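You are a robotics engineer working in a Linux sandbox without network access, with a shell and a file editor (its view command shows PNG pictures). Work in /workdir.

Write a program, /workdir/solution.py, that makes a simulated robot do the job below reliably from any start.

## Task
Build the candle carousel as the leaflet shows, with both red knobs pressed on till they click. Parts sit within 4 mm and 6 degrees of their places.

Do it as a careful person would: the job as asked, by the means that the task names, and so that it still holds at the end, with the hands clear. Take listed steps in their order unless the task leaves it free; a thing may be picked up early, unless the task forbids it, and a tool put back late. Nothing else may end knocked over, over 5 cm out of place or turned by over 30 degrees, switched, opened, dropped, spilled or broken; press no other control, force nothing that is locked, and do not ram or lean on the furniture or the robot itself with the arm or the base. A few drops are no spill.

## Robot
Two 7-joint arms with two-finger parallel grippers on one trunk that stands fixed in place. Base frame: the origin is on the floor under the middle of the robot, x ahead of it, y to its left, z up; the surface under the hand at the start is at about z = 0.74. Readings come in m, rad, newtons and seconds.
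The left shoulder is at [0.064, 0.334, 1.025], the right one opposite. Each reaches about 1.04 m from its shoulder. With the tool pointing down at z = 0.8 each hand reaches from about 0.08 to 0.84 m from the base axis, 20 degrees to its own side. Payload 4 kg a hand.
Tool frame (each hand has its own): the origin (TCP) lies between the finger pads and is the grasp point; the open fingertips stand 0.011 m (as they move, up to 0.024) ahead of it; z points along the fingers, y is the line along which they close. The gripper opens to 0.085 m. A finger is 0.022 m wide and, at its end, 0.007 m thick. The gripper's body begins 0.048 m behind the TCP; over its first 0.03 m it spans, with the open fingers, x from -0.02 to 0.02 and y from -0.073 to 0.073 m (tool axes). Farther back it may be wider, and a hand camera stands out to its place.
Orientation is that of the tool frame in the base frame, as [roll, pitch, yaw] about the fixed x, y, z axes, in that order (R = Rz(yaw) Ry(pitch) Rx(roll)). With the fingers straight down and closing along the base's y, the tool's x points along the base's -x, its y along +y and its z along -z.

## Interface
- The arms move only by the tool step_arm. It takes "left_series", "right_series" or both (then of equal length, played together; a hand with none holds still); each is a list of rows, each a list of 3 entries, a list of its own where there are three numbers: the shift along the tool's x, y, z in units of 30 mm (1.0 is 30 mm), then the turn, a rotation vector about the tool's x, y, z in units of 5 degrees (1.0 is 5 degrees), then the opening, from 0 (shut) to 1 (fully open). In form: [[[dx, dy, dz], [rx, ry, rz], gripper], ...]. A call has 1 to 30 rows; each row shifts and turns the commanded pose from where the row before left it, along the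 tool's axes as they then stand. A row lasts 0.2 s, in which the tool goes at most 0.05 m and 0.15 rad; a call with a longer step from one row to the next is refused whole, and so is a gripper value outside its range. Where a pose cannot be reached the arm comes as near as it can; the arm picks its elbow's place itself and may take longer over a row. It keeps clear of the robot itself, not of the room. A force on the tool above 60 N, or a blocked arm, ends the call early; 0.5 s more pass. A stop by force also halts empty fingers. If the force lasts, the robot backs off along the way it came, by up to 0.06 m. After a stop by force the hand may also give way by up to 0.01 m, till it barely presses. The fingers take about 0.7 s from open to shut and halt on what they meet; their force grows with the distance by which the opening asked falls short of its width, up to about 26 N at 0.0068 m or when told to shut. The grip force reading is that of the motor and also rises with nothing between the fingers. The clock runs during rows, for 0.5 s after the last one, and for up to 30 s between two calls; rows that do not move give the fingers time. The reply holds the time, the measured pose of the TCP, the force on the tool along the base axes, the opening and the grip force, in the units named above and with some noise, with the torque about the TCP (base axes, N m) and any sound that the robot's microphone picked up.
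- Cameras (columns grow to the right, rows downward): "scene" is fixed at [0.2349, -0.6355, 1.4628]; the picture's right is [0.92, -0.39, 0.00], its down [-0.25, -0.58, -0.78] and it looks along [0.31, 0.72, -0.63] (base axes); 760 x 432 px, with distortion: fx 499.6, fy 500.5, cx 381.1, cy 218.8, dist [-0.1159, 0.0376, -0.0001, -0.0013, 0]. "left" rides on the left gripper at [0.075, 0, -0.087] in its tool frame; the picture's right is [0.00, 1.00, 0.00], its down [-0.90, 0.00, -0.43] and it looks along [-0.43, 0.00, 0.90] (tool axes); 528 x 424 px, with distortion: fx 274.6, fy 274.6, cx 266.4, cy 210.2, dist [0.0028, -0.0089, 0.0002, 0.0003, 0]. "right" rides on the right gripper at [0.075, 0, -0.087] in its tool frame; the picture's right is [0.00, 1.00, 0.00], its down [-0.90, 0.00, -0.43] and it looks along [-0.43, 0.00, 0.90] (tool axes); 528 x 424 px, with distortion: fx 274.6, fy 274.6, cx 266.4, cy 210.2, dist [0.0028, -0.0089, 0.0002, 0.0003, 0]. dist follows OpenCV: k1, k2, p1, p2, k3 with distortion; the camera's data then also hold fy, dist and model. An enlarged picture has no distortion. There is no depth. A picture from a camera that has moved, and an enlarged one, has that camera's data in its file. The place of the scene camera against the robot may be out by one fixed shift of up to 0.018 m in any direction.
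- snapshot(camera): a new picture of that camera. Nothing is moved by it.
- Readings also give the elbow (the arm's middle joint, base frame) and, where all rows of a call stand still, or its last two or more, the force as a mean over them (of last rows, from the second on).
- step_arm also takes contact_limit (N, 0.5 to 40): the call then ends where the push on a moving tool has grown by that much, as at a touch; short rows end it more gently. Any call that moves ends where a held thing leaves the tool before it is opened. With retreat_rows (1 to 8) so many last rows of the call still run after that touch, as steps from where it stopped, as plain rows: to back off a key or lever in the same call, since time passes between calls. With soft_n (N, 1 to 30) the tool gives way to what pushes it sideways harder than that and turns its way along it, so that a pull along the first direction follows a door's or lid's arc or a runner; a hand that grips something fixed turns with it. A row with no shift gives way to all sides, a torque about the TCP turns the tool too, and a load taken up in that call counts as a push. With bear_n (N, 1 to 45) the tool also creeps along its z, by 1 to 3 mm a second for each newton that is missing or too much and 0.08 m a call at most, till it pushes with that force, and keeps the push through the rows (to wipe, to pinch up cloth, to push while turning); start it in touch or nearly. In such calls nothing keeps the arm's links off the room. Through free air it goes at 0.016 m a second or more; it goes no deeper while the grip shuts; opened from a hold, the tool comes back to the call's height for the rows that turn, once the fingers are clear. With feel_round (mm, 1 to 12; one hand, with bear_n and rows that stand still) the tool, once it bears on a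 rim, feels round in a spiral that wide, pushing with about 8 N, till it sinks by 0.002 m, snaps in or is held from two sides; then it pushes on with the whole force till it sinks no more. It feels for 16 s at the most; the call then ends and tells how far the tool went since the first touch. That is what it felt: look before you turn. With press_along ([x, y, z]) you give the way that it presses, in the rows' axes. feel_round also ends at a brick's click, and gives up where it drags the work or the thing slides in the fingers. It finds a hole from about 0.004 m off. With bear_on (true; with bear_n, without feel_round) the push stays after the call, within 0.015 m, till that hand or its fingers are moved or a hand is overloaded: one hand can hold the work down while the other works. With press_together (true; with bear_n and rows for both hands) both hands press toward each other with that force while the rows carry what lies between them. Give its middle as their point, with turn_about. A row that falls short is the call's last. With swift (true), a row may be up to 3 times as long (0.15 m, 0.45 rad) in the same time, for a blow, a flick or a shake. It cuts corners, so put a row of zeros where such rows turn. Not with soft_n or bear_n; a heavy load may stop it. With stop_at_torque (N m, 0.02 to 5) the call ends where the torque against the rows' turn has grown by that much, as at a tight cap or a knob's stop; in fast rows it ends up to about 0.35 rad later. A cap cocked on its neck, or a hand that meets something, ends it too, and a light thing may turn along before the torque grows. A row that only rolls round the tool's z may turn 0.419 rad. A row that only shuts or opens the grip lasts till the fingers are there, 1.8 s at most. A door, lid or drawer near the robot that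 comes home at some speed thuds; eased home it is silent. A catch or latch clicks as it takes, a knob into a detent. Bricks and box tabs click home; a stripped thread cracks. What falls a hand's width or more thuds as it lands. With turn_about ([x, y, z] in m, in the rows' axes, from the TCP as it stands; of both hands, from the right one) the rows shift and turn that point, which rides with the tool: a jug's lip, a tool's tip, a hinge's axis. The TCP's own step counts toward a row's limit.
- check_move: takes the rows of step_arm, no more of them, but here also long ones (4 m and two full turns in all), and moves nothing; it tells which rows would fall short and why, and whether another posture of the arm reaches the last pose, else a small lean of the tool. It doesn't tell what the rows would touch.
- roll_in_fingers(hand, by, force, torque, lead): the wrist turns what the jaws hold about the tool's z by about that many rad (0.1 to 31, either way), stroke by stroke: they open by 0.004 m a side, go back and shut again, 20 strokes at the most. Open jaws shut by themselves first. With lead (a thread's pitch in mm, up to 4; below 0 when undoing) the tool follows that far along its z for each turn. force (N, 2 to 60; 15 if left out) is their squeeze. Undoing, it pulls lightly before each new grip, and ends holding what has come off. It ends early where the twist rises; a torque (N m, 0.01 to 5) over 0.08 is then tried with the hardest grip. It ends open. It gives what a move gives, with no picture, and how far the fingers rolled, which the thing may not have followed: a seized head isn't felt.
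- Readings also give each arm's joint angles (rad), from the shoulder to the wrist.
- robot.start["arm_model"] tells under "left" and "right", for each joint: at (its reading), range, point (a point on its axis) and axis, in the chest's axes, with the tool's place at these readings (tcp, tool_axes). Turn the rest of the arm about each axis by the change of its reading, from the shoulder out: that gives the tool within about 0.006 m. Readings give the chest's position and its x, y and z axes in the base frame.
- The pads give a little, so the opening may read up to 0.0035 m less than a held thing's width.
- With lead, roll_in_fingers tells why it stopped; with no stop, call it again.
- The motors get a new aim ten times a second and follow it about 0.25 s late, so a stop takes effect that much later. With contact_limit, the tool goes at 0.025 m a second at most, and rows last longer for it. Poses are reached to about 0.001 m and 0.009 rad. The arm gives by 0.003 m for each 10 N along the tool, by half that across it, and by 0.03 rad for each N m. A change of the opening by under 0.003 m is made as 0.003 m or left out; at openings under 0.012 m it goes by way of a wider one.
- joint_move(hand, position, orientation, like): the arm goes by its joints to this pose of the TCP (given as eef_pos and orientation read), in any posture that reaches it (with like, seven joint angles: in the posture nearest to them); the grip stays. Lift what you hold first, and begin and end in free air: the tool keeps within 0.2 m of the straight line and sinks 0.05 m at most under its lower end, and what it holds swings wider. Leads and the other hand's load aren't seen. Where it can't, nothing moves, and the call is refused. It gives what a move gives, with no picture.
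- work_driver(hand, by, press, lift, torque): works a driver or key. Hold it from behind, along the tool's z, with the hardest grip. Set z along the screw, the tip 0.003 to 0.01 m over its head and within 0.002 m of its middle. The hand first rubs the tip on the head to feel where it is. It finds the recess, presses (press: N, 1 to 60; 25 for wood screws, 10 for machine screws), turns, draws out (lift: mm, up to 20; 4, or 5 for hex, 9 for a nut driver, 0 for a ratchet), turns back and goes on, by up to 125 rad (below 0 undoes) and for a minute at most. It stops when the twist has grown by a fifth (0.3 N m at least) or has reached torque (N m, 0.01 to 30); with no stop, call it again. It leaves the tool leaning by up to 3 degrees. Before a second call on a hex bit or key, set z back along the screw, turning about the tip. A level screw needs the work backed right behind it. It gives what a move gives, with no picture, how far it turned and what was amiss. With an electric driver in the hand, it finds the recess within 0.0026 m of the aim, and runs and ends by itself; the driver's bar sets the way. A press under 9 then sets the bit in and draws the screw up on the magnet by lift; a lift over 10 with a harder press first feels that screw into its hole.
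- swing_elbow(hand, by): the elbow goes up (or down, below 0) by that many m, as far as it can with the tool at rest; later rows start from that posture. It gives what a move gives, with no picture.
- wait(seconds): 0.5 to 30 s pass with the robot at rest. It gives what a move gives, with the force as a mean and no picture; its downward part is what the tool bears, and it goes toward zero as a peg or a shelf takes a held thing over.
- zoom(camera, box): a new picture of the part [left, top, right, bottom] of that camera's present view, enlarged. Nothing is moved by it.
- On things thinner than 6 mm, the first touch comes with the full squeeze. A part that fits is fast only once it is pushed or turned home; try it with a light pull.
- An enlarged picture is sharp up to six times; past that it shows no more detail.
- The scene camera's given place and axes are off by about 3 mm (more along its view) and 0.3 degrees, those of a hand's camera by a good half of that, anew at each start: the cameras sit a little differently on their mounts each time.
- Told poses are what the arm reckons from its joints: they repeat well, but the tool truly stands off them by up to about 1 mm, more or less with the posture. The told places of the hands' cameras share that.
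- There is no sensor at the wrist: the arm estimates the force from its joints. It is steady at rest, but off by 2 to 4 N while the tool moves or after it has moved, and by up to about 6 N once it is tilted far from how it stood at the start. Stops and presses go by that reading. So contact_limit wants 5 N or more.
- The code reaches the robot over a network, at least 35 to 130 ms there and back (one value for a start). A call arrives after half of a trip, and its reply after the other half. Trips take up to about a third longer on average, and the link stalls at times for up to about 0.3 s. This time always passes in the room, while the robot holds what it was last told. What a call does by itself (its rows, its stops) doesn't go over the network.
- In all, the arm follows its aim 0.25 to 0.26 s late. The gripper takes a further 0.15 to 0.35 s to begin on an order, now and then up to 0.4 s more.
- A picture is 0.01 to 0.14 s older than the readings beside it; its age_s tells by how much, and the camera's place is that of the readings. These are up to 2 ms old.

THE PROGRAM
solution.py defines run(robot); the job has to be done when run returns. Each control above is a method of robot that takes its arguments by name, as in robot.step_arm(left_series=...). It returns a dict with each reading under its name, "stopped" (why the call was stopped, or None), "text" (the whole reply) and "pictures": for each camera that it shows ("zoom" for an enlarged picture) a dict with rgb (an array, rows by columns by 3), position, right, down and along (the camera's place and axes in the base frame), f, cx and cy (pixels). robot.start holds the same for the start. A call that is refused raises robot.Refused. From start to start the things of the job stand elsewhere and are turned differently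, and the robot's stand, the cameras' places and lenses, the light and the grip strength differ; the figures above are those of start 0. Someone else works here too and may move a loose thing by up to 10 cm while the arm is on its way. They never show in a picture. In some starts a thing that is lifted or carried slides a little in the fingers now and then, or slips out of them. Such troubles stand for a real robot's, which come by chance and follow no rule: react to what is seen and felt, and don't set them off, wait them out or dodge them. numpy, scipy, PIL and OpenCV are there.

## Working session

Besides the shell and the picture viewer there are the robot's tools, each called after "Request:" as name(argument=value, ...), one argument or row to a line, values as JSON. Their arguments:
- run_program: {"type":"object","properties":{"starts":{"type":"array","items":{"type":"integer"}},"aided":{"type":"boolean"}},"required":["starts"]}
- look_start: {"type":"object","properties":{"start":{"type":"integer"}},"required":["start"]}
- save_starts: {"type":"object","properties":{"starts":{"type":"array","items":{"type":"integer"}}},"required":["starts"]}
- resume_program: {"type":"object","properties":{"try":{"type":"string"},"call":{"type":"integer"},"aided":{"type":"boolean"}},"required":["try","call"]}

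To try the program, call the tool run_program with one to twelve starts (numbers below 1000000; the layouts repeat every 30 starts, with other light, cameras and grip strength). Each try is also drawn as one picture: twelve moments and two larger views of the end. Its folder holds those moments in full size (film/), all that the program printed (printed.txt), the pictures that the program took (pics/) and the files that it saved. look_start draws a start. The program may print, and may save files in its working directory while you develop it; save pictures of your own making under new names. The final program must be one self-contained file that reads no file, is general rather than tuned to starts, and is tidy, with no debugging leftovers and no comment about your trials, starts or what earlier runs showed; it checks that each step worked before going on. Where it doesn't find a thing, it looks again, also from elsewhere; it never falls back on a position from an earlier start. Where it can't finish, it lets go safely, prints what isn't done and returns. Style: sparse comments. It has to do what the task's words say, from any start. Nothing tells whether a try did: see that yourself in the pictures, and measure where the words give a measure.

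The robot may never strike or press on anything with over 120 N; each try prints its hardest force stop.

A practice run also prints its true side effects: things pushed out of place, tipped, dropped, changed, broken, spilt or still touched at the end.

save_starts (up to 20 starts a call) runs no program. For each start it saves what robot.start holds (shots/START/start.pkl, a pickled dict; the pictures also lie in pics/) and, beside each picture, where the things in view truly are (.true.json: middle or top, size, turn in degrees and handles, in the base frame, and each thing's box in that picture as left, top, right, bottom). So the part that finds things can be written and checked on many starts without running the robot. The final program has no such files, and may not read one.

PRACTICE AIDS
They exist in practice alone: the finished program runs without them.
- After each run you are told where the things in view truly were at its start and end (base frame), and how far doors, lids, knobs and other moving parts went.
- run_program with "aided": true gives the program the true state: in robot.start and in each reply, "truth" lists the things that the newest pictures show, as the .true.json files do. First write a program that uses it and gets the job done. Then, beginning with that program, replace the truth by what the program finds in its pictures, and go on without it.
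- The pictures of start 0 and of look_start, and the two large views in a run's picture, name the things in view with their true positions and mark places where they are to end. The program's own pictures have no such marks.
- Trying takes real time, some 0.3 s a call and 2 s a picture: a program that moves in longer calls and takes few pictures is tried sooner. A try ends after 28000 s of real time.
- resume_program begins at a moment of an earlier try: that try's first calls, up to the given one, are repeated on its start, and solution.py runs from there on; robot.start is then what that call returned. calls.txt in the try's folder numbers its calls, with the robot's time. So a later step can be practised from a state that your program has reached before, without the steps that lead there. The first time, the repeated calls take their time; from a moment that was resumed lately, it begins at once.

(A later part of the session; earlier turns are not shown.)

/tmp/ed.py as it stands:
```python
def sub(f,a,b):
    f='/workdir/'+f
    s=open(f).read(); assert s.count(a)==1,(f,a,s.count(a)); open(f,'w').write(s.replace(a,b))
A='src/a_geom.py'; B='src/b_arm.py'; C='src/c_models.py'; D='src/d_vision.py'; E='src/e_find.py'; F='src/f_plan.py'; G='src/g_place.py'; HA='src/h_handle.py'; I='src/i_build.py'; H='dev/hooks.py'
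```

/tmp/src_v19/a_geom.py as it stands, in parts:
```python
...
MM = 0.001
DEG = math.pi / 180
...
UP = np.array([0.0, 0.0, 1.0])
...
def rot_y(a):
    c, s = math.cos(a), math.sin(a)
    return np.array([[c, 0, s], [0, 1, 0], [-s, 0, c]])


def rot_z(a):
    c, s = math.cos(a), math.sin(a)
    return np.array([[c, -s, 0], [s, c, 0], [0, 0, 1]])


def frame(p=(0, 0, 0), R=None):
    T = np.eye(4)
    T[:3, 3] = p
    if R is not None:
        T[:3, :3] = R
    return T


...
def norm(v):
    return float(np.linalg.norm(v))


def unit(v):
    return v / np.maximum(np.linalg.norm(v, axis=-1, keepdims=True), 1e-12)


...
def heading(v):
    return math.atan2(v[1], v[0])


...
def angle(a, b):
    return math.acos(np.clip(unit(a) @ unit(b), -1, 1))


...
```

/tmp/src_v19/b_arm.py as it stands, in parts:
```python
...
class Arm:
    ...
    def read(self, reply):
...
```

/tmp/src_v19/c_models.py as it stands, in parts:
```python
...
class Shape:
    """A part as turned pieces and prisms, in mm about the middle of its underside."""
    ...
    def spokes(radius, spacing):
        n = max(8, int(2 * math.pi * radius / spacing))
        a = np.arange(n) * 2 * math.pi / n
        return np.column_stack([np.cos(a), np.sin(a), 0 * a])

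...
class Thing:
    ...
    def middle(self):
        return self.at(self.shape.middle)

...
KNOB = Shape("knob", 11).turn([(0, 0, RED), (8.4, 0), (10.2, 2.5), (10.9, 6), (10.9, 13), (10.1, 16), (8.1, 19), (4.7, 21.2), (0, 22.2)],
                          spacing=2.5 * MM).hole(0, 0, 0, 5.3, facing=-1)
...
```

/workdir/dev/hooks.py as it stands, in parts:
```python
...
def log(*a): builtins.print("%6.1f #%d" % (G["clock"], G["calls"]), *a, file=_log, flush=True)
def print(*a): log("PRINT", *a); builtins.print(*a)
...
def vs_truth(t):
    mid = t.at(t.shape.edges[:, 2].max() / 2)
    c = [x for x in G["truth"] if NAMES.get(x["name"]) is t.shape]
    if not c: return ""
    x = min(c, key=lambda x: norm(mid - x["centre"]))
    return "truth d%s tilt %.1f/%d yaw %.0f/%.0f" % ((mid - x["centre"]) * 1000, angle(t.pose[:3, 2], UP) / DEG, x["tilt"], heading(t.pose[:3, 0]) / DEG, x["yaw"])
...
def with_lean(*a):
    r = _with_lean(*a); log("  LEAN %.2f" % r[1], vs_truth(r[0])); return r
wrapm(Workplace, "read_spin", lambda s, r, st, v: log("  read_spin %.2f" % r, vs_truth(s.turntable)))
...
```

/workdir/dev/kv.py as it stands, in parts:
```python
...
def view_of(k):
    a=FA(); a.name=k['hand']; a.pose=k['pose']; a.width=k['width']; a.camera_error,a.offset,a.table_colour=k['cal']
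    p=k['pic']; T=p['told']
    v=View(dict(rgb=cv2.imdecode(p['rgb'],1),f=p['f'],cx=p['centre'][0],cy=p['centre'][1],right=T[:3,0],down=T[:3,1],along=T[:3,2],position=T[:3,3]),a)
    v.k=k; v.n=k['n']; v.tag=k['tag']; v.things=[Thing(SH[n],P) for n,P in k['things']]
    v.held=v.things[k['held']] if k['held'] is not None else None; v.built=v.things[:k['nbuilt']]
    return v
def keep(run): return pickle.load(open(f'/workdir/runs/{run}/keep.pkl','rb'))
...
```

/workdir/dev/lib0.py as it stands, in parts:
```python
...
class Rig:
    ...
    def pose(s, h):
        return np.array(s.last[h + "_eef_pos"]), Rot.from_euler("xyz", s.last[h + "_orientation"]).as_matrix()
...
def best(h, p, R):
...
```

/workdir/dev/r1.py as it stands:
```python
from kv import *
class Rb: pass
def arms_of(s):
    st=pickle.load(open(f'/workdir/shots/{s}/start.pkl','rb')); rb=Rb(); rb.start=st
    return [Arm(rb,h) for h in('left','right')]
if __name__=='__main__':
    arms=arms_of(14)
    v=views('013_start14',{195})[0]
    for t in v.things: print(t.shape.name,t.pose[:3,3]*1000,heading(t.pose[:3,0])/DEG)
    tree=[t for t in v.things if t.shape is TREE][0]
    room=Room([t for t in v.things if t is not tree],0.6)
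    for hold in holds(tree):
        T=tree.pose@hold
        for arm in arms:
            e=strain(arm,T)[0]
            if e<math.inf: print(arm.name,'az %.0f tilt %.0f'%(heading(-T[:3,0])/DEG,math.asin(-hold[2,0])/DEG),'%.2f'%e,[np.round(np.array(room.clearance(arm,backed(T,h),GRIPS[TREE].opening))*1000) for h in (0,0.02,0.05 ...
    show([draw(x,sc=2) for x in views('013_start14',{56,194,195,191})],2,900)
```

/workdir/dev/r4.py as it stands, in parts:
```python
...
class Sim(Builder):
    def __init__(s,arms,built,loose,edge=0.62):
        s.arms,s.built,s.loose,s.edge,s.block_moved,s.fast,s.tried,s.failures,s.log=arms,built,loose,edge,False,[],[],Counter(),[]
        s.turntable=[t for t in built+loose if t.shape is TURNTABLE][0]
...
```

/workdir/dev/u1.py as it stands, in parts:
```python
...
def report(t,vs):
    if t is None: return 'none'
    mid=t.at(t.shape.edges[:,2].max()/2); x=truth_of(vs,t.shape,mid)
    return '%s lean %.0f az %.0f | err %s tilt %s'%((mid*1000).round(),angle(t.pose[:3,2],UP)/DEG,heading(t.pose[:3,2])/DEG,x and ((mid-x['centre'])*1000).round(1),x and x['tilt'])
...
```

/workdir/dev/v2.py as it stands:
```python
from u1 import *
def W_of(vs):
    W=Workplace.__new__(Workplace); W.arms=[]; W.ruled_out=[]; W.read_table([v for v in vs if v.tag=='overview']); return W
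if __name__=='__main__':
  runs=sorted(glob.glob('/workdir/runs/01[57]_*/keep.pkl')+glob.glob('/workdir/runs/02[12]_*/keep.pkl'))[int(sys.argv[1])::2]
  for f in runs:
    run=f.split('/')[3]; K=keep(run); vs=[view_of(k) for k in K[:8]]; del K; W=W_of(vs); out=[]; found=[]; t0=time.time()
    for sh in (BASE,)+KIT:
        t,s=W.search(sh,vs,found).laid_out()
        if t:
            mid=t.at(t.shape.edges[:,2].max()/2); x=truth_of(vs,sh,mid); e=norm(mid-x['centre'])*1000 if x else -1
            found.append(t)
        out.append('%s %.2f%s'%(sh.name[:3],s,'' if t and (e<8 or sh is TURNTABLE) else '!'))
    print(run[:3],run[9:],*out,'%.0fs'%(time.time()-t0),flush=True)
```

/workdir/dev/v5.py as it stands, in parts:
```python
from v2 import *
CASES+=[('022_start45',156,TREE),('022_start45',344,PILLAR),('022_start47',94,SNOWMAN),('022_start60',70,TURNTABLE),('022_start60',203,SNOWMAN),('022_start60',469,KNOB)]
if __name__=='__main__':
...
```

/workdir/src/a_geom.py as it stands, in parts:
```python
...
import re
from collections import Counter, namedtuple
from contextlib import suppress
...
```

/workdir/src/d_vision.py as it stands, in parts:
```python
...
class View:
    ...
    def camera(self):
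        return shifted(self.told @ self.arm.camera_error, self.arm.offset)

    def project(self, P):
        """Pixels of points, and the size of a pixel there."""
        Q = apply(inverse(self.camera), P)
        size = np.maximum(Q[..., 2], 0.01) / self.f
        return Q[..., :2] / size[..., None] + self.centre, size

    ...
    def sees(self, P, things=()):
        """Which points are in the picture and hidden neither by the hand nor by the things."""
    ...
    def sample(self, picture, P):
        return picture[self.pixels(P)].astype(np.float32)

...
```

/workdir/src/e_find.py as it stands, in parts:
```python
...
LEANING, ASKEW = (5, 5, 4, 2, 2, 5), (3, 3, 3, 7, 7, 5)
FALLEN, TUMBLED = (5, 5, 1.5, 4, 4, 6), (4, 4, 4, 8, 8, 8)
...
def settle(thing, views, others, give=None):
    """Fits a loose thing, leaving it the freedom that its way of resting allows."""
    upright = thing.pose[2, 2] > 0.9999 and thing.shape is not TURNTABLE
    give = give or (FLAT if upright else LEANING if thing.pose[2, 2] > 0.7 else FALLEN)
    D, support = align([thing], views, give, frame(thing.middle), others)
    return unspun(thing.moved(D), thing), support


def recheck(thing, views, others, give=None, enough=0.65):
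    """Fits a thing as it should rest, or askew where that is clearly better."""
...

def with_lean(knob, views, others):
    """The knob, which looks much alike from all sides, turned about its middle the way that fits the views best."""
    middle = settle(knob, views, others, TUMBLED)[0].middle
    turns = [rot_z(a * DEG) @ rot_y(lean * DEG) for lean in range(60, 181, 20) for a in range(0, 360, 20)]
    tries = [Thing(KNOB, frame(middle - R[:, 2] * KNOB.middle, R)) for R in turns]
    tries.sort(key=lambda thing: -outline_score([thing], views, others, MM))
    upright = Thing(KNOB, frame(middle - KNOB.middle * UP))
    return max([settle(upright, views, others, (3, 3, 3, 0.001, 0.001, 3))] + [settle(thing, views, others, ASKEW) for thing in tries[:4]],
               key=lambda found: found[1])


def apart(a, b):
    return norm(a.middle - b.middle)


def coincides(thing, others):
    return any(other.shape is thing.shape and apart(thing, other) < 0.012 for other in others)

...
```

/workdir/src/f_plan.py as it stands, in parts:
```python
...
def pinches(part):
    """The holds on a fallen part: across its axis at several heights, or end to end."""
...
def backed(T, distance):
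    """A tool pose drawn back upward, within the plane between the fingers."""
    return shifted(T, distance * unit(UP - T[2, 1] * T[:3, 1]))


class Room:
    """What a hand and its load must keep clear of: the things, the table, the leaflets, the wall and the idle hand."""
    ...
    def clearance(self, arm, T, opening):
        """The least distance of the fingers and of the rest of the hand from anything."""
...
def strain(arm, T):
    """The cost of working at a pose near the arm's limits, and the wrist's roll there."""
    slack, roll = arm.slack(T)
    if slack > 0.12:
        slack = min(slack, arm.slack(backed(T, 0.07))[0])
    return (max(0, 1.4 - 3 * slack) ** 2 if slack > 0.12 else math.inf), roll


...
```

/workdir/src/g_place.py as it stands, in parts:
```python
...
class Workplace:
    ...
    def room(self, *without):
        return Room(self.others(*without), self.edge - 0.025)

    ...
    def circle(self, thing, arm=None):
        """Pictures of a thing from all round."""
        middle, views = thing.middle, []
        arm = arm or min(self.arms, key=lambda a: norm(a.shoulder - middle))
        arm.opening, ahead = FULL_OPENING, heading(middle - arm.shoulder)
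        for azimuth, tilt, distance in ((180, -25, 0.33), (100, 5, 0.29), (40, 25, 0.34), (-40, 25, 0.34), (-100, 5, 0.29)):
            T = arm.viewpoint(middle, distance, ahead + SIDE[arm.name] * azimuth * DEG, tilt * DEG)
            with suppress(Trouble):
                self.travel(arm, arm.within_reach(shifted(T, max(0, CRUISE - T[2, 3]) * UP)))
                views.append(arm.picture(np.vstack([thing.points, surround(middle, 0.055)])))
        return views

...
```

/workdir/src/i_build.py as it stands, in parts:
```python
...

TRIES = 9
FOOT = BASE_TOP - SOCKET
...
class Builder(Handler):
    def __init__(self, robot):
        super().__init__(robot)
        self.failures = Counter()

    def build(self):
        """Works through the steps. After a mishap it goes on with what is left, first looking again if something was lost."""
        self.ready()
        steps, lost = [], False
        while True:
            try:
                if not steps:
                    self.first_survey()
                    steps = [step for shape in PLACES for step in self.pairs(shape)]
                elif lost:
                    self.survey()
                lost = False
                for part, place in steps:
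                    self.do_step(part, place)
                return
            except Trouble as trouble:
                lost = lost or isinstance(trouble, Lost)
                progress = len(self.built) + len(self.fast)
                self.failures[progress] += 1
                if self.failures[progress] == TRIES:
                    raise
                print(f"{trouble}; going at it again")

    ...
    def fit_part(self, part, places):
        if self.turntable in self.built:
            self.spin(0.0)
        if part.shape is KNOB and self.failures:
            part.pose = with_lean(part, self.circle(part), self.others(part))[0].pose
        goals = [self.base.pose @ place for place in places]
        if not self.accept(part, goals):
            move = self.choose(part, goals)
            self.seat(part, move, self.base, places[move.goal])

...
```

```bash
cd /workdir/dev && grep -n "LEAN" ../runs/*/log.txt | cut -c1-120; cat > v6.py <<'E'
from v2 import *
def darkness(middle,views,others):
    turns=np.array([rot_z(a*DEG)@rot_y(lean*DEG) for lean in range(60,181,10) for a in range(0,360,10)])
    mouth=middle+(3*MM*Shape.spokes(0,1)-KNOB.middle*UP)@turns.transpose(0,2,1)
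    total,count=0,0.5
    for view in views:
        eye=view.camera[:3,3]
        seen=np.maximum(-turns[:,:,2]@unit(eye-middle)-0.2,0)*view.sees(middle-KNOB.middle*turns[:,:,2],others)
        red=view.sample(view.rgb,mouth)[...,0].mean(1)
        if seen.any(): total,count=total+seen*(1-red/np.median(red[seen>0])),count+seen
    s=total/count
    return turns[s.argmax()],s.max()
K=keep('022_start60')
for a,b in ((440,459),(502,516),(516,531),(563,576),(610,626),(719,733)):
    vs=[view_of(k) for k in K if a<k['n']<=b and k['tag']=='circle']
    c=[t for t in vs[-1].things if t.shape is KNOB]; t=max(c,key=lambda t:vs[0].sees(t.middle[None])[0]-0.01*norm(vs[0].project(t.middle)[0]-[264,212])); others=[o for o in vs[-1].things if o is not t]
    if t.pose[2,3]<0 or a==502: t=Thing(KNOB,frame([.617,.253,.76])); others=[o for o in others if o.pose[2,3]>0 and apart(o,t)>0.01]
    m=settle(t,vs,others,TUMBLED)[0].middle
    R,s=darkness(m,vs,others); f,sup=settle(Thing(KNOB,frame(m-R[:,2]*KNOB.middle,R)),vs,others,ASKEW)
    print(a,len(vs),m,'dark %.2f lean %.0f az %.0f'%(s,angle(R[:,2],UP)/DEG,heading(R[:,2])/DEG),'%.2f'%sup,report(f,vs))
E
OMP_NUM_THREADS=1 python3 v6.py
```

```text
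../runs/022_start60/log.txt:228: 950.7 #459   LEAN 0.70 truth d[-1.8  1.2  0.3] tilt 12.7/0 yaw 118/-23
../runs/022_start60/log.txt:267:1115.5 #531   LEAN 0.67 truth d[-2.2  1.   1.7] tilt 0.0/108 yaw 0/-73
../runs/022_start60/log.txt:315:1226.4 #576   LEAN 0.67 truth d[-4.2  0.3  1.5] tilt 68.9/108 yaw -162/-73
../runs/022_start60/log.txt:364:1339.3 #626   LEAN 0.69 truth d[-2.2  0.9  2.1] tilt 0.0/108 yaw -0/-73
../runs/022_start60/log.txt:412:1461.4 #670   LEAN 0.69 truth d[-2.1  1.   1.8] tilt 0.0/108 yaw -0/-73
../runs/022_start60/log.txt:462:1630.4 #733   LEAN 0.73 truth d[-2.2  1.4  1. ] tilt 108.1/108 yaw -158/-73
../runs/022_start60/log.txt:513:1816.1 #796   LEAN 0.67 truth d[-1.8  0.9  1.5] tilt 0.0/108 yaw -0/-73
../runs/022_start60/log.txt:561:1946.4 #846   LEAN 0.68 truth d[-1.9  1.   1.6] tilt 0.0/108 yaw -0/-73
../runs/022_start60/log.txt:609:2077.2 #893   LEAN 0.66 truth d[-2.1  1.   1.8] tilt 0.0/108 yaw 0/-73
440 5 [0.53 0.04 0.75] dark 0.36 lean 100 az 40 0.40 [528.  37. 748.] lean 102 az 44 | err [-1.6  1.3 -3.2] tilt 0
502 5 [0.62 0.25 0.77] dark 0.49 lean 110 az 30 0.64 [616. 253. 771.] lean 111 az 34 | err [-2.6  1.3  0.7] tilt 108
516 5 [0.62 0.25 0.77] dark 0.48 lean 120 az 30 0.71 [617. 253. 771.] lean 110 az 31 | err [-2.4  1.4  0.7] tilt 108
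563 5 [0.61 0.25 0.77] dark 0.48 lean 120 az 30 0.75 [617. 253. 771.] lean 108 az 30 | err [-2.4  1.3  0.5] tilt 108
610 5 [0.61 0.25 0.77] dark 0.47 lean 120 az 30 0.61 [616. 253. 771.] lean 111 az 32 | err [-2.5  1.2  1.2] tilt 108
719 5 [0.62 0.25 0.77] dark 0.48 lean 110 az 30 0.72 [617. 253. 771.] lean 108 az 31 | err [-2.2  1.4  1. ] tilt 108
```

```bash
cd /workdir/dev && python3 - <<'E'
s=open('v6.py').read()
s=s.replace("""    mouth=middle+(3*MM*Shape.spokes(0,1)-KNOB.middle*UP)@turns.transpose(0,2,1)
""","""    mouth,rim=(middle+(r*MM*Shape.spokes(0,1)-KNOB.middle*UP)@turns.transpose(0,2,1) for r in (3.5,7))
""").replace("""        if seen.any(): total,count=total+seen*(1-red/np.median(red[seen>0])),count+seen
""","""        ring=np.percentile(view.sample(view.rgb,rim)[...,0],25,axis=1)
        total,count=total+seen*(1-red/(ring+1)).clip(-0.3),count+seen
""").replace("range(60,181,10) for a in range(0,360,10)","range(60,181,6) for a in range(0,360,6)")
s+='''
for run,ns in (('022_start45',(344,378)),('022_start47',(94,127)),('022_start60',(70,103)),('017_start37',(356,400))):
    vs=[view_of(k) for k in keep(run) if ns[0]<k['n']<=ns[1]][:13]
    for t in [t for t in vs[-1].things if t.shape is KNOB and t.pose[2,3]>0]:
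        others=[o for o in vs[-1].things if o is not t]
        m=settle(t,vs,others,TUMBLED)[0].middle
        R,s=darkness(m,vs,others); f,sup=settle(Thing(KNOB,frame(m-R[:,2]*KNOB.middle,R)),vs,others,ASKEW)
        print(run,len(vs),m,'dark %.2f lean %.0f az %.0f'%(s,angle(R[:,2],UP)/DEG,heading(R[:,2])/DEG),'%.2f'%sup,report(f,vs))
'''
open('v6.py','w').write(s)
E
OMP_NUM_THREADS=1 python3 v6.py
```

```text
440 5 [0.53 0.04 0.75] dark 0.00 lean 60 az 0 0.58 [528.  37. 749.] lean 24 az -4 | err [-2.   0.9 -1.6] tilt 0
502 5 [0.62 0.25 0.77] dark 0.18 lean 108 az 24 0.64 [616. 253. 771.] lean 111 az 34 | err [-2.6  1.3  0.7] tilt 108
516 5 [0.62 0.25 0.77] dark 0.21 lean 114 az 30 0.71 [617. 253. 771.] lean 110 az 31 | err [-2.4  1.4  0.7] tilt 108
563 5 [0.61 0.25 0.77] dark 0.20 lean 126 az 36 0.75 [617. 253. 771.] lean 108 az 30 | err [-2.4  1.3  0.5] tilt 108
610 5 [0.61 0.25 0.77] dark 0.21 lean 126 az 36 0.61 [616. 253. 771.] lean 111 az 32 | err [-2.5  1.2  1.2] tilt 108
719 5 [0.62 0.25 0.77] dark 0.21 lean 114 az 36 0.73 [617. 253. 771.] lean 108 az 31 | err [-2.2  1.4  1. ] tilt 108
022_start45 13 [0.45 0.15 0.75] dark 0.00 lean 72 az 84 0.61 [446. 148. 750.] lean 43 az 81 | err [ 0.5  0.3 -0.6] tilt 0
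022_start45 13 [ 0.54 -0.07  0.75] dark 0.00 lean 60 az 0 0.87 [544. -74. 750.] lean 8 az 44 | err [ 0.4  0.7 -0.7] tilt 0
022_start47 13 [ 0.46 -0.03  0.75] dark 0.04 lean 72 az 102 0.62 [461. -32. 748.] lean 64 az 108 | err [-1.5  3.6 -3.5] tilt 0
022_start47 13 [ 0.67 -0.4   0.75] dark 0.00 lean 60 az 0 0.66 [ 675. -398.  752.] lean 79 az -3 | err [-0.3  2.2  0.8] tilt 0
022_start60 13 [ 0.53 -0.08  0.75] dark 0.00 lean 60 az 0 0.73 [535. -82. 750.] lean 10 az -57 | err [-1.5  1.7 -0.5] tilt 0
022_start60 13 [0.53 0.04 0.75] dark 0.00 lean 60 az 0 0.86 [529.  38. 750.] lean 18 az 72 | err [-1.3  2.3 -0.9] tilt 0
017_start37 13 [ 0.58 -0.37  0.75] dark 0.00 lean 60 az 0 0.94 [ 577. -365.  749.] lean 8 az 74 | err [ 2.2 -0.5 -1.7] tilt 0
017_start37 13 [ 0.69 -0.03  0.92] dark 0.08 lean 96 az 48 0.25 [690. -27. 921.] lean 98 az 48 | err [ 6.5 -3.9  1.8] tilt 80
```

```bash
cd /workdir && PYTHONPATH=/tmp python3 - <<'E'
from ed import *
s=open(E).read()
a=s.index('def with_lean('); b=s.index('def apart(')
s=s[:a]+'''def with_lean(knob, views, others):
    """The knob, which looks much alike from all sides: upright, unless the views show the dark hole in its underside."""
    middle = settle(knob, views, others, TUMBLED)[0].middle
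    turns = np.array([rot_z(a * DEG) @ rot_y(lean * DEG) for lean in range(60, 181, 6) for a in range(0, 360, 6)])
    hole, rim = (middle + (r * Shape.spokes(0, 1) - KNOB.middle * UP) @ turns.transpose(0, 2, 1) for r in (3.5 * MM, 7 * MM))
    total, count = np.zeros(len(turns)), 0.5
    for view in views:
        seen = np.maximum(turns[:, :, 2] @ unit(middle - view.camera[:3, 3]) - 0.2, 0) * view.sees(hole.mean(1), others)
        inner, outer = (view.sample(view.rgb[..., 0], P) for P in (hole, rim))
        total += seen * np.maximum(1 - inner.mean(1) / (np.percentile(outer, 25, axis=1) + 1), -0.3)
        count += seen
    darkness = total / count
    R, give = (turns[darkness.argmax()], ASKEW) if darkness.max() > 0.1 else (np.eye(3), (3, 3, 3, 0.001, 0.001, 3))
    return recheck(Thing(KNOB, frame(middle - KNOB.middle * R[:, 2], R)), views, others, give)[0]


'''+s[b:]
open(E,'w').write(s)
sub(I,'''with_lean(part, self.circle(part), self.others(part))[0].pose''','''with_lean(part, self.circle(part), self.others(part)).pose''')
sub(H,'''log("  LEAN %.2f" % r[1], vs_truth(r[0]))''','''log("  LEAN", vs_truth(r))''')
sub(G,'''        for azimuth, tilt, distance in ((180, -25, 0.33), (100, 5, 0.29), (40, 25, 0.34), (-40, 25, 0.34), (-100, 5, 0.29)):
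''','''        stations = [(180, -25, 0.33), (100, 5, 0.29), (40, 25, 0.34), (-40, 25, 0.34), (-100, 5, 0.29)]
        for azimuth, tilt, distance in [(180, 10, 0.29)] * (thing.shape is KNOB) + stations:
''')
sub(I,'''        self.failures = Counter()''','''        self.failures = []''')
sub(I,'''                progress = len(self.built) + len(self.fast)
                self.failures[progress] += 1
                if self.failures[progress] == TRIES:
                    raise
''','''                self.failures.append((len(self.built), len(self.fast), str(trouble)))
                if self.failures.count(self.failures[-1]) == TRIES or len(self.failures) == 8 * TRIES:
                    raise
''')
sub(I,'TRIES = 9','TRIES = 4')
sub(A,'from collections import Counter, namedtuple','from collections import namedtuple')
E
sed -i 's/Counter()/[]/' dev/r4.py; cd dev; cat > v7.py <<'E'
from v2 import *
from r4 import Sim, arms_of
import r4
K=keep('022_start60')
vs=[view_of(k) for k in K if 563<k['n']<=576 and k['tag']=='circle']
things=vs[-1].things
t=min([t for t in things if t.shape is KNOB],key=lambda t:norm(t.middle-[.617,.253,.77])); others=[o for o in things if o is not t]
f=with_lean(t,vs,others); print(report(f,vs))
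arms=arms_of(0); room=Room(others,0.7)
import collections
res=collections.Counter(); best=[]
for h in pinches(f):
    for arm in arms:
        T=f.pose@h.pose
        if strain(arm,T)[0]<math.inf:
            for op in (h.opening,h.width+5*MM,h.width+3*MM):
                c=[room.clearance(arm,backed(T,z),op) for z in (0,0.02,0.05,0.09,0.2)]
                best.append((min(min(a,b-0.004) for a,b in c)*1000,arm.name,round(op*1000),round(angle(-T[:3,2],UP)/DEG),round(heading(T[:3,2])/DEG),(np.array(c)*1000).round(1).tolist()))
for b in sorted(best,reverse=True)[:8]: print(b)
E
OMP_NUM_THREADS=1 python3 v7.py
```

```text
[617. 253. 771.] lean 108 az 30 | err [-2.4  1.3  0.5] tilt 108
(np.float64(-10.404670580613155), 'right', 31, 42, 30, [[-5.2, -6.4], [-2.0, 6.3], [3.7, -4.7], [-4.6, 6.8], [53.9, 57.7]])
(np.float64(-10.404670580613155), 'right', 31, 42, 30, [[-5.2, -6.4], [-2.0, 6.3], [3.7, -4.7], [-4.6, 6.8], [53.9, 57.7]])
(np.float64(-10.404670580613155), 'right', 27, 42, 30, [[-4.1, -6.4], [-1.0, 6.3], [4.2, -4.7], [-4.6, 6.8], [55.2, 57.7]])
(np.float64(-10.404670580613155), 'right', 27, 42, 30, [[-4.1, -6.4], [-1.0, 6.3], [4.2, -4.7], [-4.6, 6.8], [55.2, 57.7]])
(np.float64(-10.404670580613155), 'right', 25, 42, 30, [[-3.7, -6.4], [-0.0, 6.3], [4.3, -4.7], [-4.1, 6.8], [55.9, 57.7]])
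(np.float64(-10.404670580613155), 'right', 25, 42, 30, [[-3.7, -6.4], [-0.0, 6.3], [4.3, -4.7], [-4.1, 6.8], [55.9, 57.7]])
(np.float64(-10.404670580613155), 'left', 31, 42, 30, [[-5.2, -6.4], [-2.0, 6.3], [3.7, -4.7], [-4.6, 6.8], [53.9, 89.1]])
(np.float64(-10.404670580613155), 'left', 31, 42, 30, [[-5.2, -6.4], [-2.0, 6.3], [3.7, -4.7], [-4.6, 6.8], [53.9, 89.1]])
```

```bash
cd /workdir && ./mk.sh && wc -l src/*.py solution.py && cat dev/hooks.py && cat mk.sh
```

```text
   127 src/a_geom.py
   226 src/b_arm.py
   189 src/c_models.py
   237 src/d_vision.py
   285 src/e_find.py
   213 src/f_plan.py
   259 src/g_place.py
   192 src/h_handle.py
   214 src/i_build.py
  2097 solution.py
  4039 total


# ======== development hooks
import builtins, pickle, time, traceback
_log = open("log.txt", "w")
np.set_printoptions(precision=1, suppress=True, linewidth=220)
G = dict(clock=0.0, truth=[], calls=0, B=None, text="")
KEEP = []
NAMES = {'carousel base': BASE, 'carousel turntable': TURNTABLE, 'turned fir tree': TREE, 'turned snowman': SNOWMAN, 'carousel pillar': PILLAR,
         'carousel bridge': BRIDGE, 'carousel fan': FAN, 'carousel tealight': TEALIGHT, 'ball knob': KNOB, 'spindle block': BLOCK}
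def log(*a): builtins.print("%6.1f #%d" % (G["clock"], G["calls"]), *a, file=_log, flush=True)
def print(*a): log("PRINT", *a); builtins.print(*a)
class Spy:
    def __init__(s, r): s.r = r; s.start = r.start; s.Refused = r.Refused
    def __getattr__(s, n):
        f = getattr(s.r, n)
        def call(**k):
            fake = False
            if n == "step_arm" and G.get("drop") is not None:
                key = G["droparm"].name + "_series"
                if key in k:
                    rows = k[key]
                    if G["drop"] < len(rows):
                        wide = (G["droparm"].width + 0.012) / 0.085
                        k[key] = [[r[0], r[1], r[2] if i < G["drop"] else wide] for i, r in enumerate(rows[:G["drop"] + 3])]
                        k[key] = (k[key] + [[[0, 0, 0], [0, 0, 0], wide]] * 4)[:30]; fake = True; G["drop"] = None
                    else: G["drop"] -= len(rows)
            rep = f(**k)
            if fake: rep = dict(rep, text=rep["text"] + "\nFAKE left the tool", stopped="fake drop")
            G["calls"] += 1; G["clock"] = rep.get("clock", G["clock"]); G["rep"] = rep
            if n == "zoom": G["truth"] = rep.get("truth") or []
            extra = [l for l in rep["text"].split("\n") if not l.startswith(("clock", "left_", "right_", "chest", "stops so far", "stopped in")) and "joints allow" not in l] if n != "zoom" else []
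            if rep.get("stopped") or any(l.strip() for l in extra): log("   reply", n, (rep.get("stopped") or "")[:75], "|", " / ".join(extra)[:400])
            return rep
        return call
def vs_truth(t):
    mid = t.at(t.shape.edges[:, 2].max() / 2)
    c = [x for x in G["truth"] if NAMES.get(x["name"]) is t.shape]
    if not c: return ""
    x = min(c, key=lambda x: norm(mid - x["centre"]))
    return "truth d%s tilt %.1f/%d yaw %.0f/%.0f" % ((mid - x["centre"]) * 1000, angle(t.pose[:3, 2], UP) / DEG, x["tilt"], heading(t.pose[:3, 0]) / DEG, x["yaw"])
_picture = Arm.tile
def picture(self, low, high):
    v = _picture(self, low, high); B = G["B"]
    fr = sys._getframe(1)
    while fr.f_code.co_name in ("picture", "<listcomp>"): fr = fr.f_back
    v.k = dict(pic=dict(rgb=cv2.imencode(".png", v.rgb)[1], f=v.f, centre=v.centre, told=v.told), hand=self.name, pose=self.pose, width=self.width, n=G["calls"],
               clock=G["clock"], truth=G["truth"], tag=fr.f_code.co_name, arm=self)
    KEEP.append(v.k); G["view"] = v; note(v)
    return v
def note(v):
    B = G["B"]; a = v.arm
    v.k.update(cal=(a.camera_error, a.offset, a.table_colour), held=a.held and (B.built + B.loose).index(a.held),
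               nbuilt=len(B.built), things=[(t.shape.name, t.pose) for t in B.built + B.loose])
import sys
Arm.tile = picture
def wrapm(cls, name, after=None, before=None):
    f = getattr(cls, name)
    def g(self, *a, **k):
        st = before(self, *a, **k) if before else None
        try: r = f(self, *a, **k)
        except Trouble as e:
            log("   !", name, e, G["sups"][:8] if name in ("confirm", "measure") else ""); raise
        if after: after(self, r, st, *a, **k)
        return r
    setattr(cls, name, g)
_fit = fit
def fit(*a, **k):
    D, s = _fit(*a, **k); G.setdefault("sups", []).append(round(float(s), 2)); return D, s
wrapm(Search, "anyhow", lambda s, r, st, lead=None: log("  locate", s.shape.name, len(s.views), "sure %.2f" % r[1], r[0] and (r[0].middle * 1000, vs_truth(r[0]))))
_plan = plan
def plan(arms, part, *a, **k):
    t0 = time.process_time(); m = _plan(arms, part, *a, **k)
    log("plan", part.shape.name, m and "%s tilt %.0f cost %.2f goal %d" % (m.arm.name, math.asin(-m.hold.pose[2, 0]) / DEG, m.cost, m.goal) + ' w%.0f' % (m.hold.width * 1000), "cpu %.1f" % (time.process_time() - t0))
    return m
def b_confirm(s, arm, thing, *a): G["sups"] = []; return thing.pose
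def a_confirm(s, r, st, arm, thing, *a):
    note(r); m = thing.shape.middle * UP
    log("  confirm", thing.shape.name, G["sups"][-1], "moved", (thing.at(thing.shape.middle) - apply(st, m)) * 1000, "%.1f deg" % (gap(st, thing.pose)[1] / DEG), vs_truth(thing))
wrapm(Workplace, "confirm", a_confirm, b_confirm)
def b_measure(s, arm, carrier, seat): G["sups"] = []; return arm.hold, carrier.pose
def a_measure(s, r, st, arm, carrier, seat):
    note(G["view"]); p = arm.held; h = GRIPS[p.shape].height * UP
    seat = carrier.pose @ inverse(st[1]) @ seat
    log("  measure", p.shape.name, G["sups"], "in hand", (apply(arm.hold, h) - apply(st[0], h)) * 1000, rotvec(arm.hold[:3, :3] @ st[0][:3, :3].T) / DEG,
        "carrier", (carrier.pose - st[1])[:3, 3] * 1000, "%.1f" % (wrap(heading(carrier.pose[:3, 0]) - heading(st[1][:3, 0])) / DEG),
        "off seat", (p.pose - seat)[:3, 3] * 1000, vs_truth(p), "| carrier", vs_truth(carrier) if carrier is not FLOOR else "")
wrapm(Handler, "measure", a_measure, b_measure)
def a_survey(s, r, st, *a):
    for t in s.built + s.loose: log("  survey", t.shape.name, t.pose[:3, 3] * 1000, "tilt %.0f" % (angle(t.pose[:3, 2], UP) / DEG))
    log("  SURVEY changed:", [(t.shape.name, "MISSING" if t.pose[2, 3] < 0 else "%s %.0f" % (t.pose[:3, 3] * 1000, angle(t.pose[:3, 2], UP) / DEG)) for t in s.built + s.loose if t.pose[2, 3] < 0 or (st[t][2, 3] > 0 and gap(st[t], t.pose)[0] > 0.004)], "views", len(KEEP))
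wrapm(Workplace, "survey", a_survey, lambda s, *a: {t: t.pose for t in s.built + s.loose})
_recheck = recheck
def recheck(thing, views, others, give=None, *a):
    r = _recheck(thing, views, others, give, *a)
    if give is SEATED and len(views) > 1: log("  built check", thing.shape.name, "%.2f" % r[1], (r[0].middle - thing.middle) * 1000)
    return r
_with_lean = with_lean
def with_lean(*a):
    r = _with_lean(*a); log("  LEAN", vs_truth(r)); return r
wrapm(Workplace, "read_spin", lambda s, r, st, v: log("  read_spin %.2f" % r, vs_truth(s.turntable)))
wrapm(Workplace, "straighten", lambda s, r, st, arm: log("STRAIGHTENED", arm.name, st[1], arm.joints) if st[0] else None, lambda s, arm: (arm.astray(), arm.joints))
def a_cal(s, r, st):
    a_survey(s, r, {t: UNSEEN for t in s.built + s.loose})
    for a in s.arms: log("  cal", a.name, a.camera_error[:3, 3] * 1000, rotvec(a.camera_error[:3, :3]) * 1000, a.offset * 1000)
wrapm(Workplace, "first_survey", a_cal)
wrapm(Arm, "creep", lambda s, r, st, T, *a, **k: log("  creep", r, "off", (s.pose - T)[:3, 3] * 1000, "dF", s.force - st), lambda s, *a, **k: s.force)
wrapm(Arm, "jaws", lambda s, r, st, o: log("  jaws %.1f -> %.1f" % (o * 1000, s.width * 1000), "grip %.1f" % G["rep"].get(s.name + "_grasp_force", 0), "dF", s.force - st), lambda s, *a, **k: s.force)
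wrapm(Arm, "press", lambda s, r, st: log("  press", s.clicked, (s.pose - st)[:3, 3] * 1000, s.force, "trace", G.pop("trace")), lambda s: (G.update(trace=[], t0=s.pose), s.pose)[1])
wrapm(Arm, "read", lambda s, r, st, rep: G["trace"].append("%s %.0fN" % ((s.pose - G["t0"])[:3, 3] * 1000, s.force[2])) if "trace" in G else None)
wrapm(Workplace, "drive", lambda s, r, st, arm, goal, part=None: log("  drive", arm.name, goal[:3, 3] * 1000, "err", (arm.pose - goal)[:3, 3] * 1000, "%.1f deg" % (gap(arm.pose, goal)[1] / DEG), "dq7 %.2f" % (arm.joints[6] - arm.slack(goal)[1])) if VERBOSE else None)
wrapm(Builder, "accept", lambda s, r, st, part, *a: log("SEATED", part.shape.name) if r else None)
def b_seat(s, part, move, carrier, local):
    G["aim"] = carrier.pose @ local
    if part.shape.name in DROPS and part not in G.setdefault("dropped", []):
        G["dropped"].append(part); G["next_drop"] = True
wrapm(Builder, "seat", None, b_seat)
def a_grasp(s, r, st, arm, part, hold):
    if G.pop("next_drop", None):
        rng = np.random.default_rng(int(abs(arm.pose[0, 3]) * 1e7)); G["droparm"] = arm
        if NEAR: G["near"] = max(0.001, rng.uniform(-0.03, 0.11))
        else: G["drop"] = int(rng.integers(5, 30))
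def b_play(arm, poses, *a, **k):
    if G.get("near") and arm.held:
        seat = G["aim"] @ inverse(arm.hold)
        close = [i for i, T in enumerate(poses) if norm((T - seat)[:2, 3]) < G["near"] and (G["near"] > 0.002 or T[2, 3] - seat[2, 3] < GRIPS[arm.held.shape].entry + 0.023)]
        if close: log("DROP near %.0f mm, height %.0f" % (G["near"] * 1000, (poses[close[0]] - seat)[2, 3] * 1000)); G["drop"] = close[0]; G["near"] = None
wrapm(Arm, "play", None, b_play)
NEAR = True
wrapm(Handler, "grasp", a_grasp)
wrapm(Handler, "lower", lambda *a: G.update(drop=None, near=None))
wrapm(Handler, "relay", lambda s, r, st, part, *a, **k: log("RELAY", part.shape.name, r))
wrapm(Handler, "slide_block", lambda s, r, st, part: log("SLIDE", r))
DROPS = []
SETS = [("pillar", "knob"), ("turntable", "knob"), ("snowman", "tealight", "bridge"), ("tree", "pillar", "fan")]
wrapm(Workplace, "look_round", lambda s, r, st, arm, t: (note(G["view"]), log("  look_round", r, t.shape.name, t.pose[:3, 3] * 1000, vs_truth(t))))
wrapm(Builder, "spin", lambda s, r, st, yaw: log("SPUN %.0f" % (yaw / DEG), vs_truth(s.riders()[0])))
_with_nose = with_nose
def with_nose(*a):
    t = _with_nose(*a); log("  nose", vs_truth(t)); return t
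_init = Workplace.__init__
def init(self, robot): _init(self, robot); G["B"] = self
Workplace.__init__ = init
VERBOSE = False
_run = run
def run(robot):
    if SETS:
        DROPS.extend(SETS[int(robot.start["pictures"]["scene"]["rgb"].sum()) % len(SETS)]); log("DROPS", DROPS)
    try: _run(Spy(robot))
    except Exception: log(traceback.format_exc()); builtins.print("CRASH", traceback.format_exc()[-300:])
    for k in KEEP:
        a = k.pop("arm")
        if k["tag"] in ("overview", "circle"): k["cal"] = (a.camera_error, a.offset, a.table_colour)
    pickle.dump(KEEP, open("keep.pkl", "wb"))
    import resource; log("END cpu %.0f" % time.process_time(), "rss", resource.getrusage(0).ru_maxrss // 1024)
#!/bin/bash
cd /workdir
if [ "$1" = final ]; then cat src/*.py > solution.py; else cat src/*.py dev/hooks.py > solution.py; fi
python3 -m py_compile solution.py && python3 -m pyflakes solution.py 2>/dev/null | grep -v redefinition | head
```

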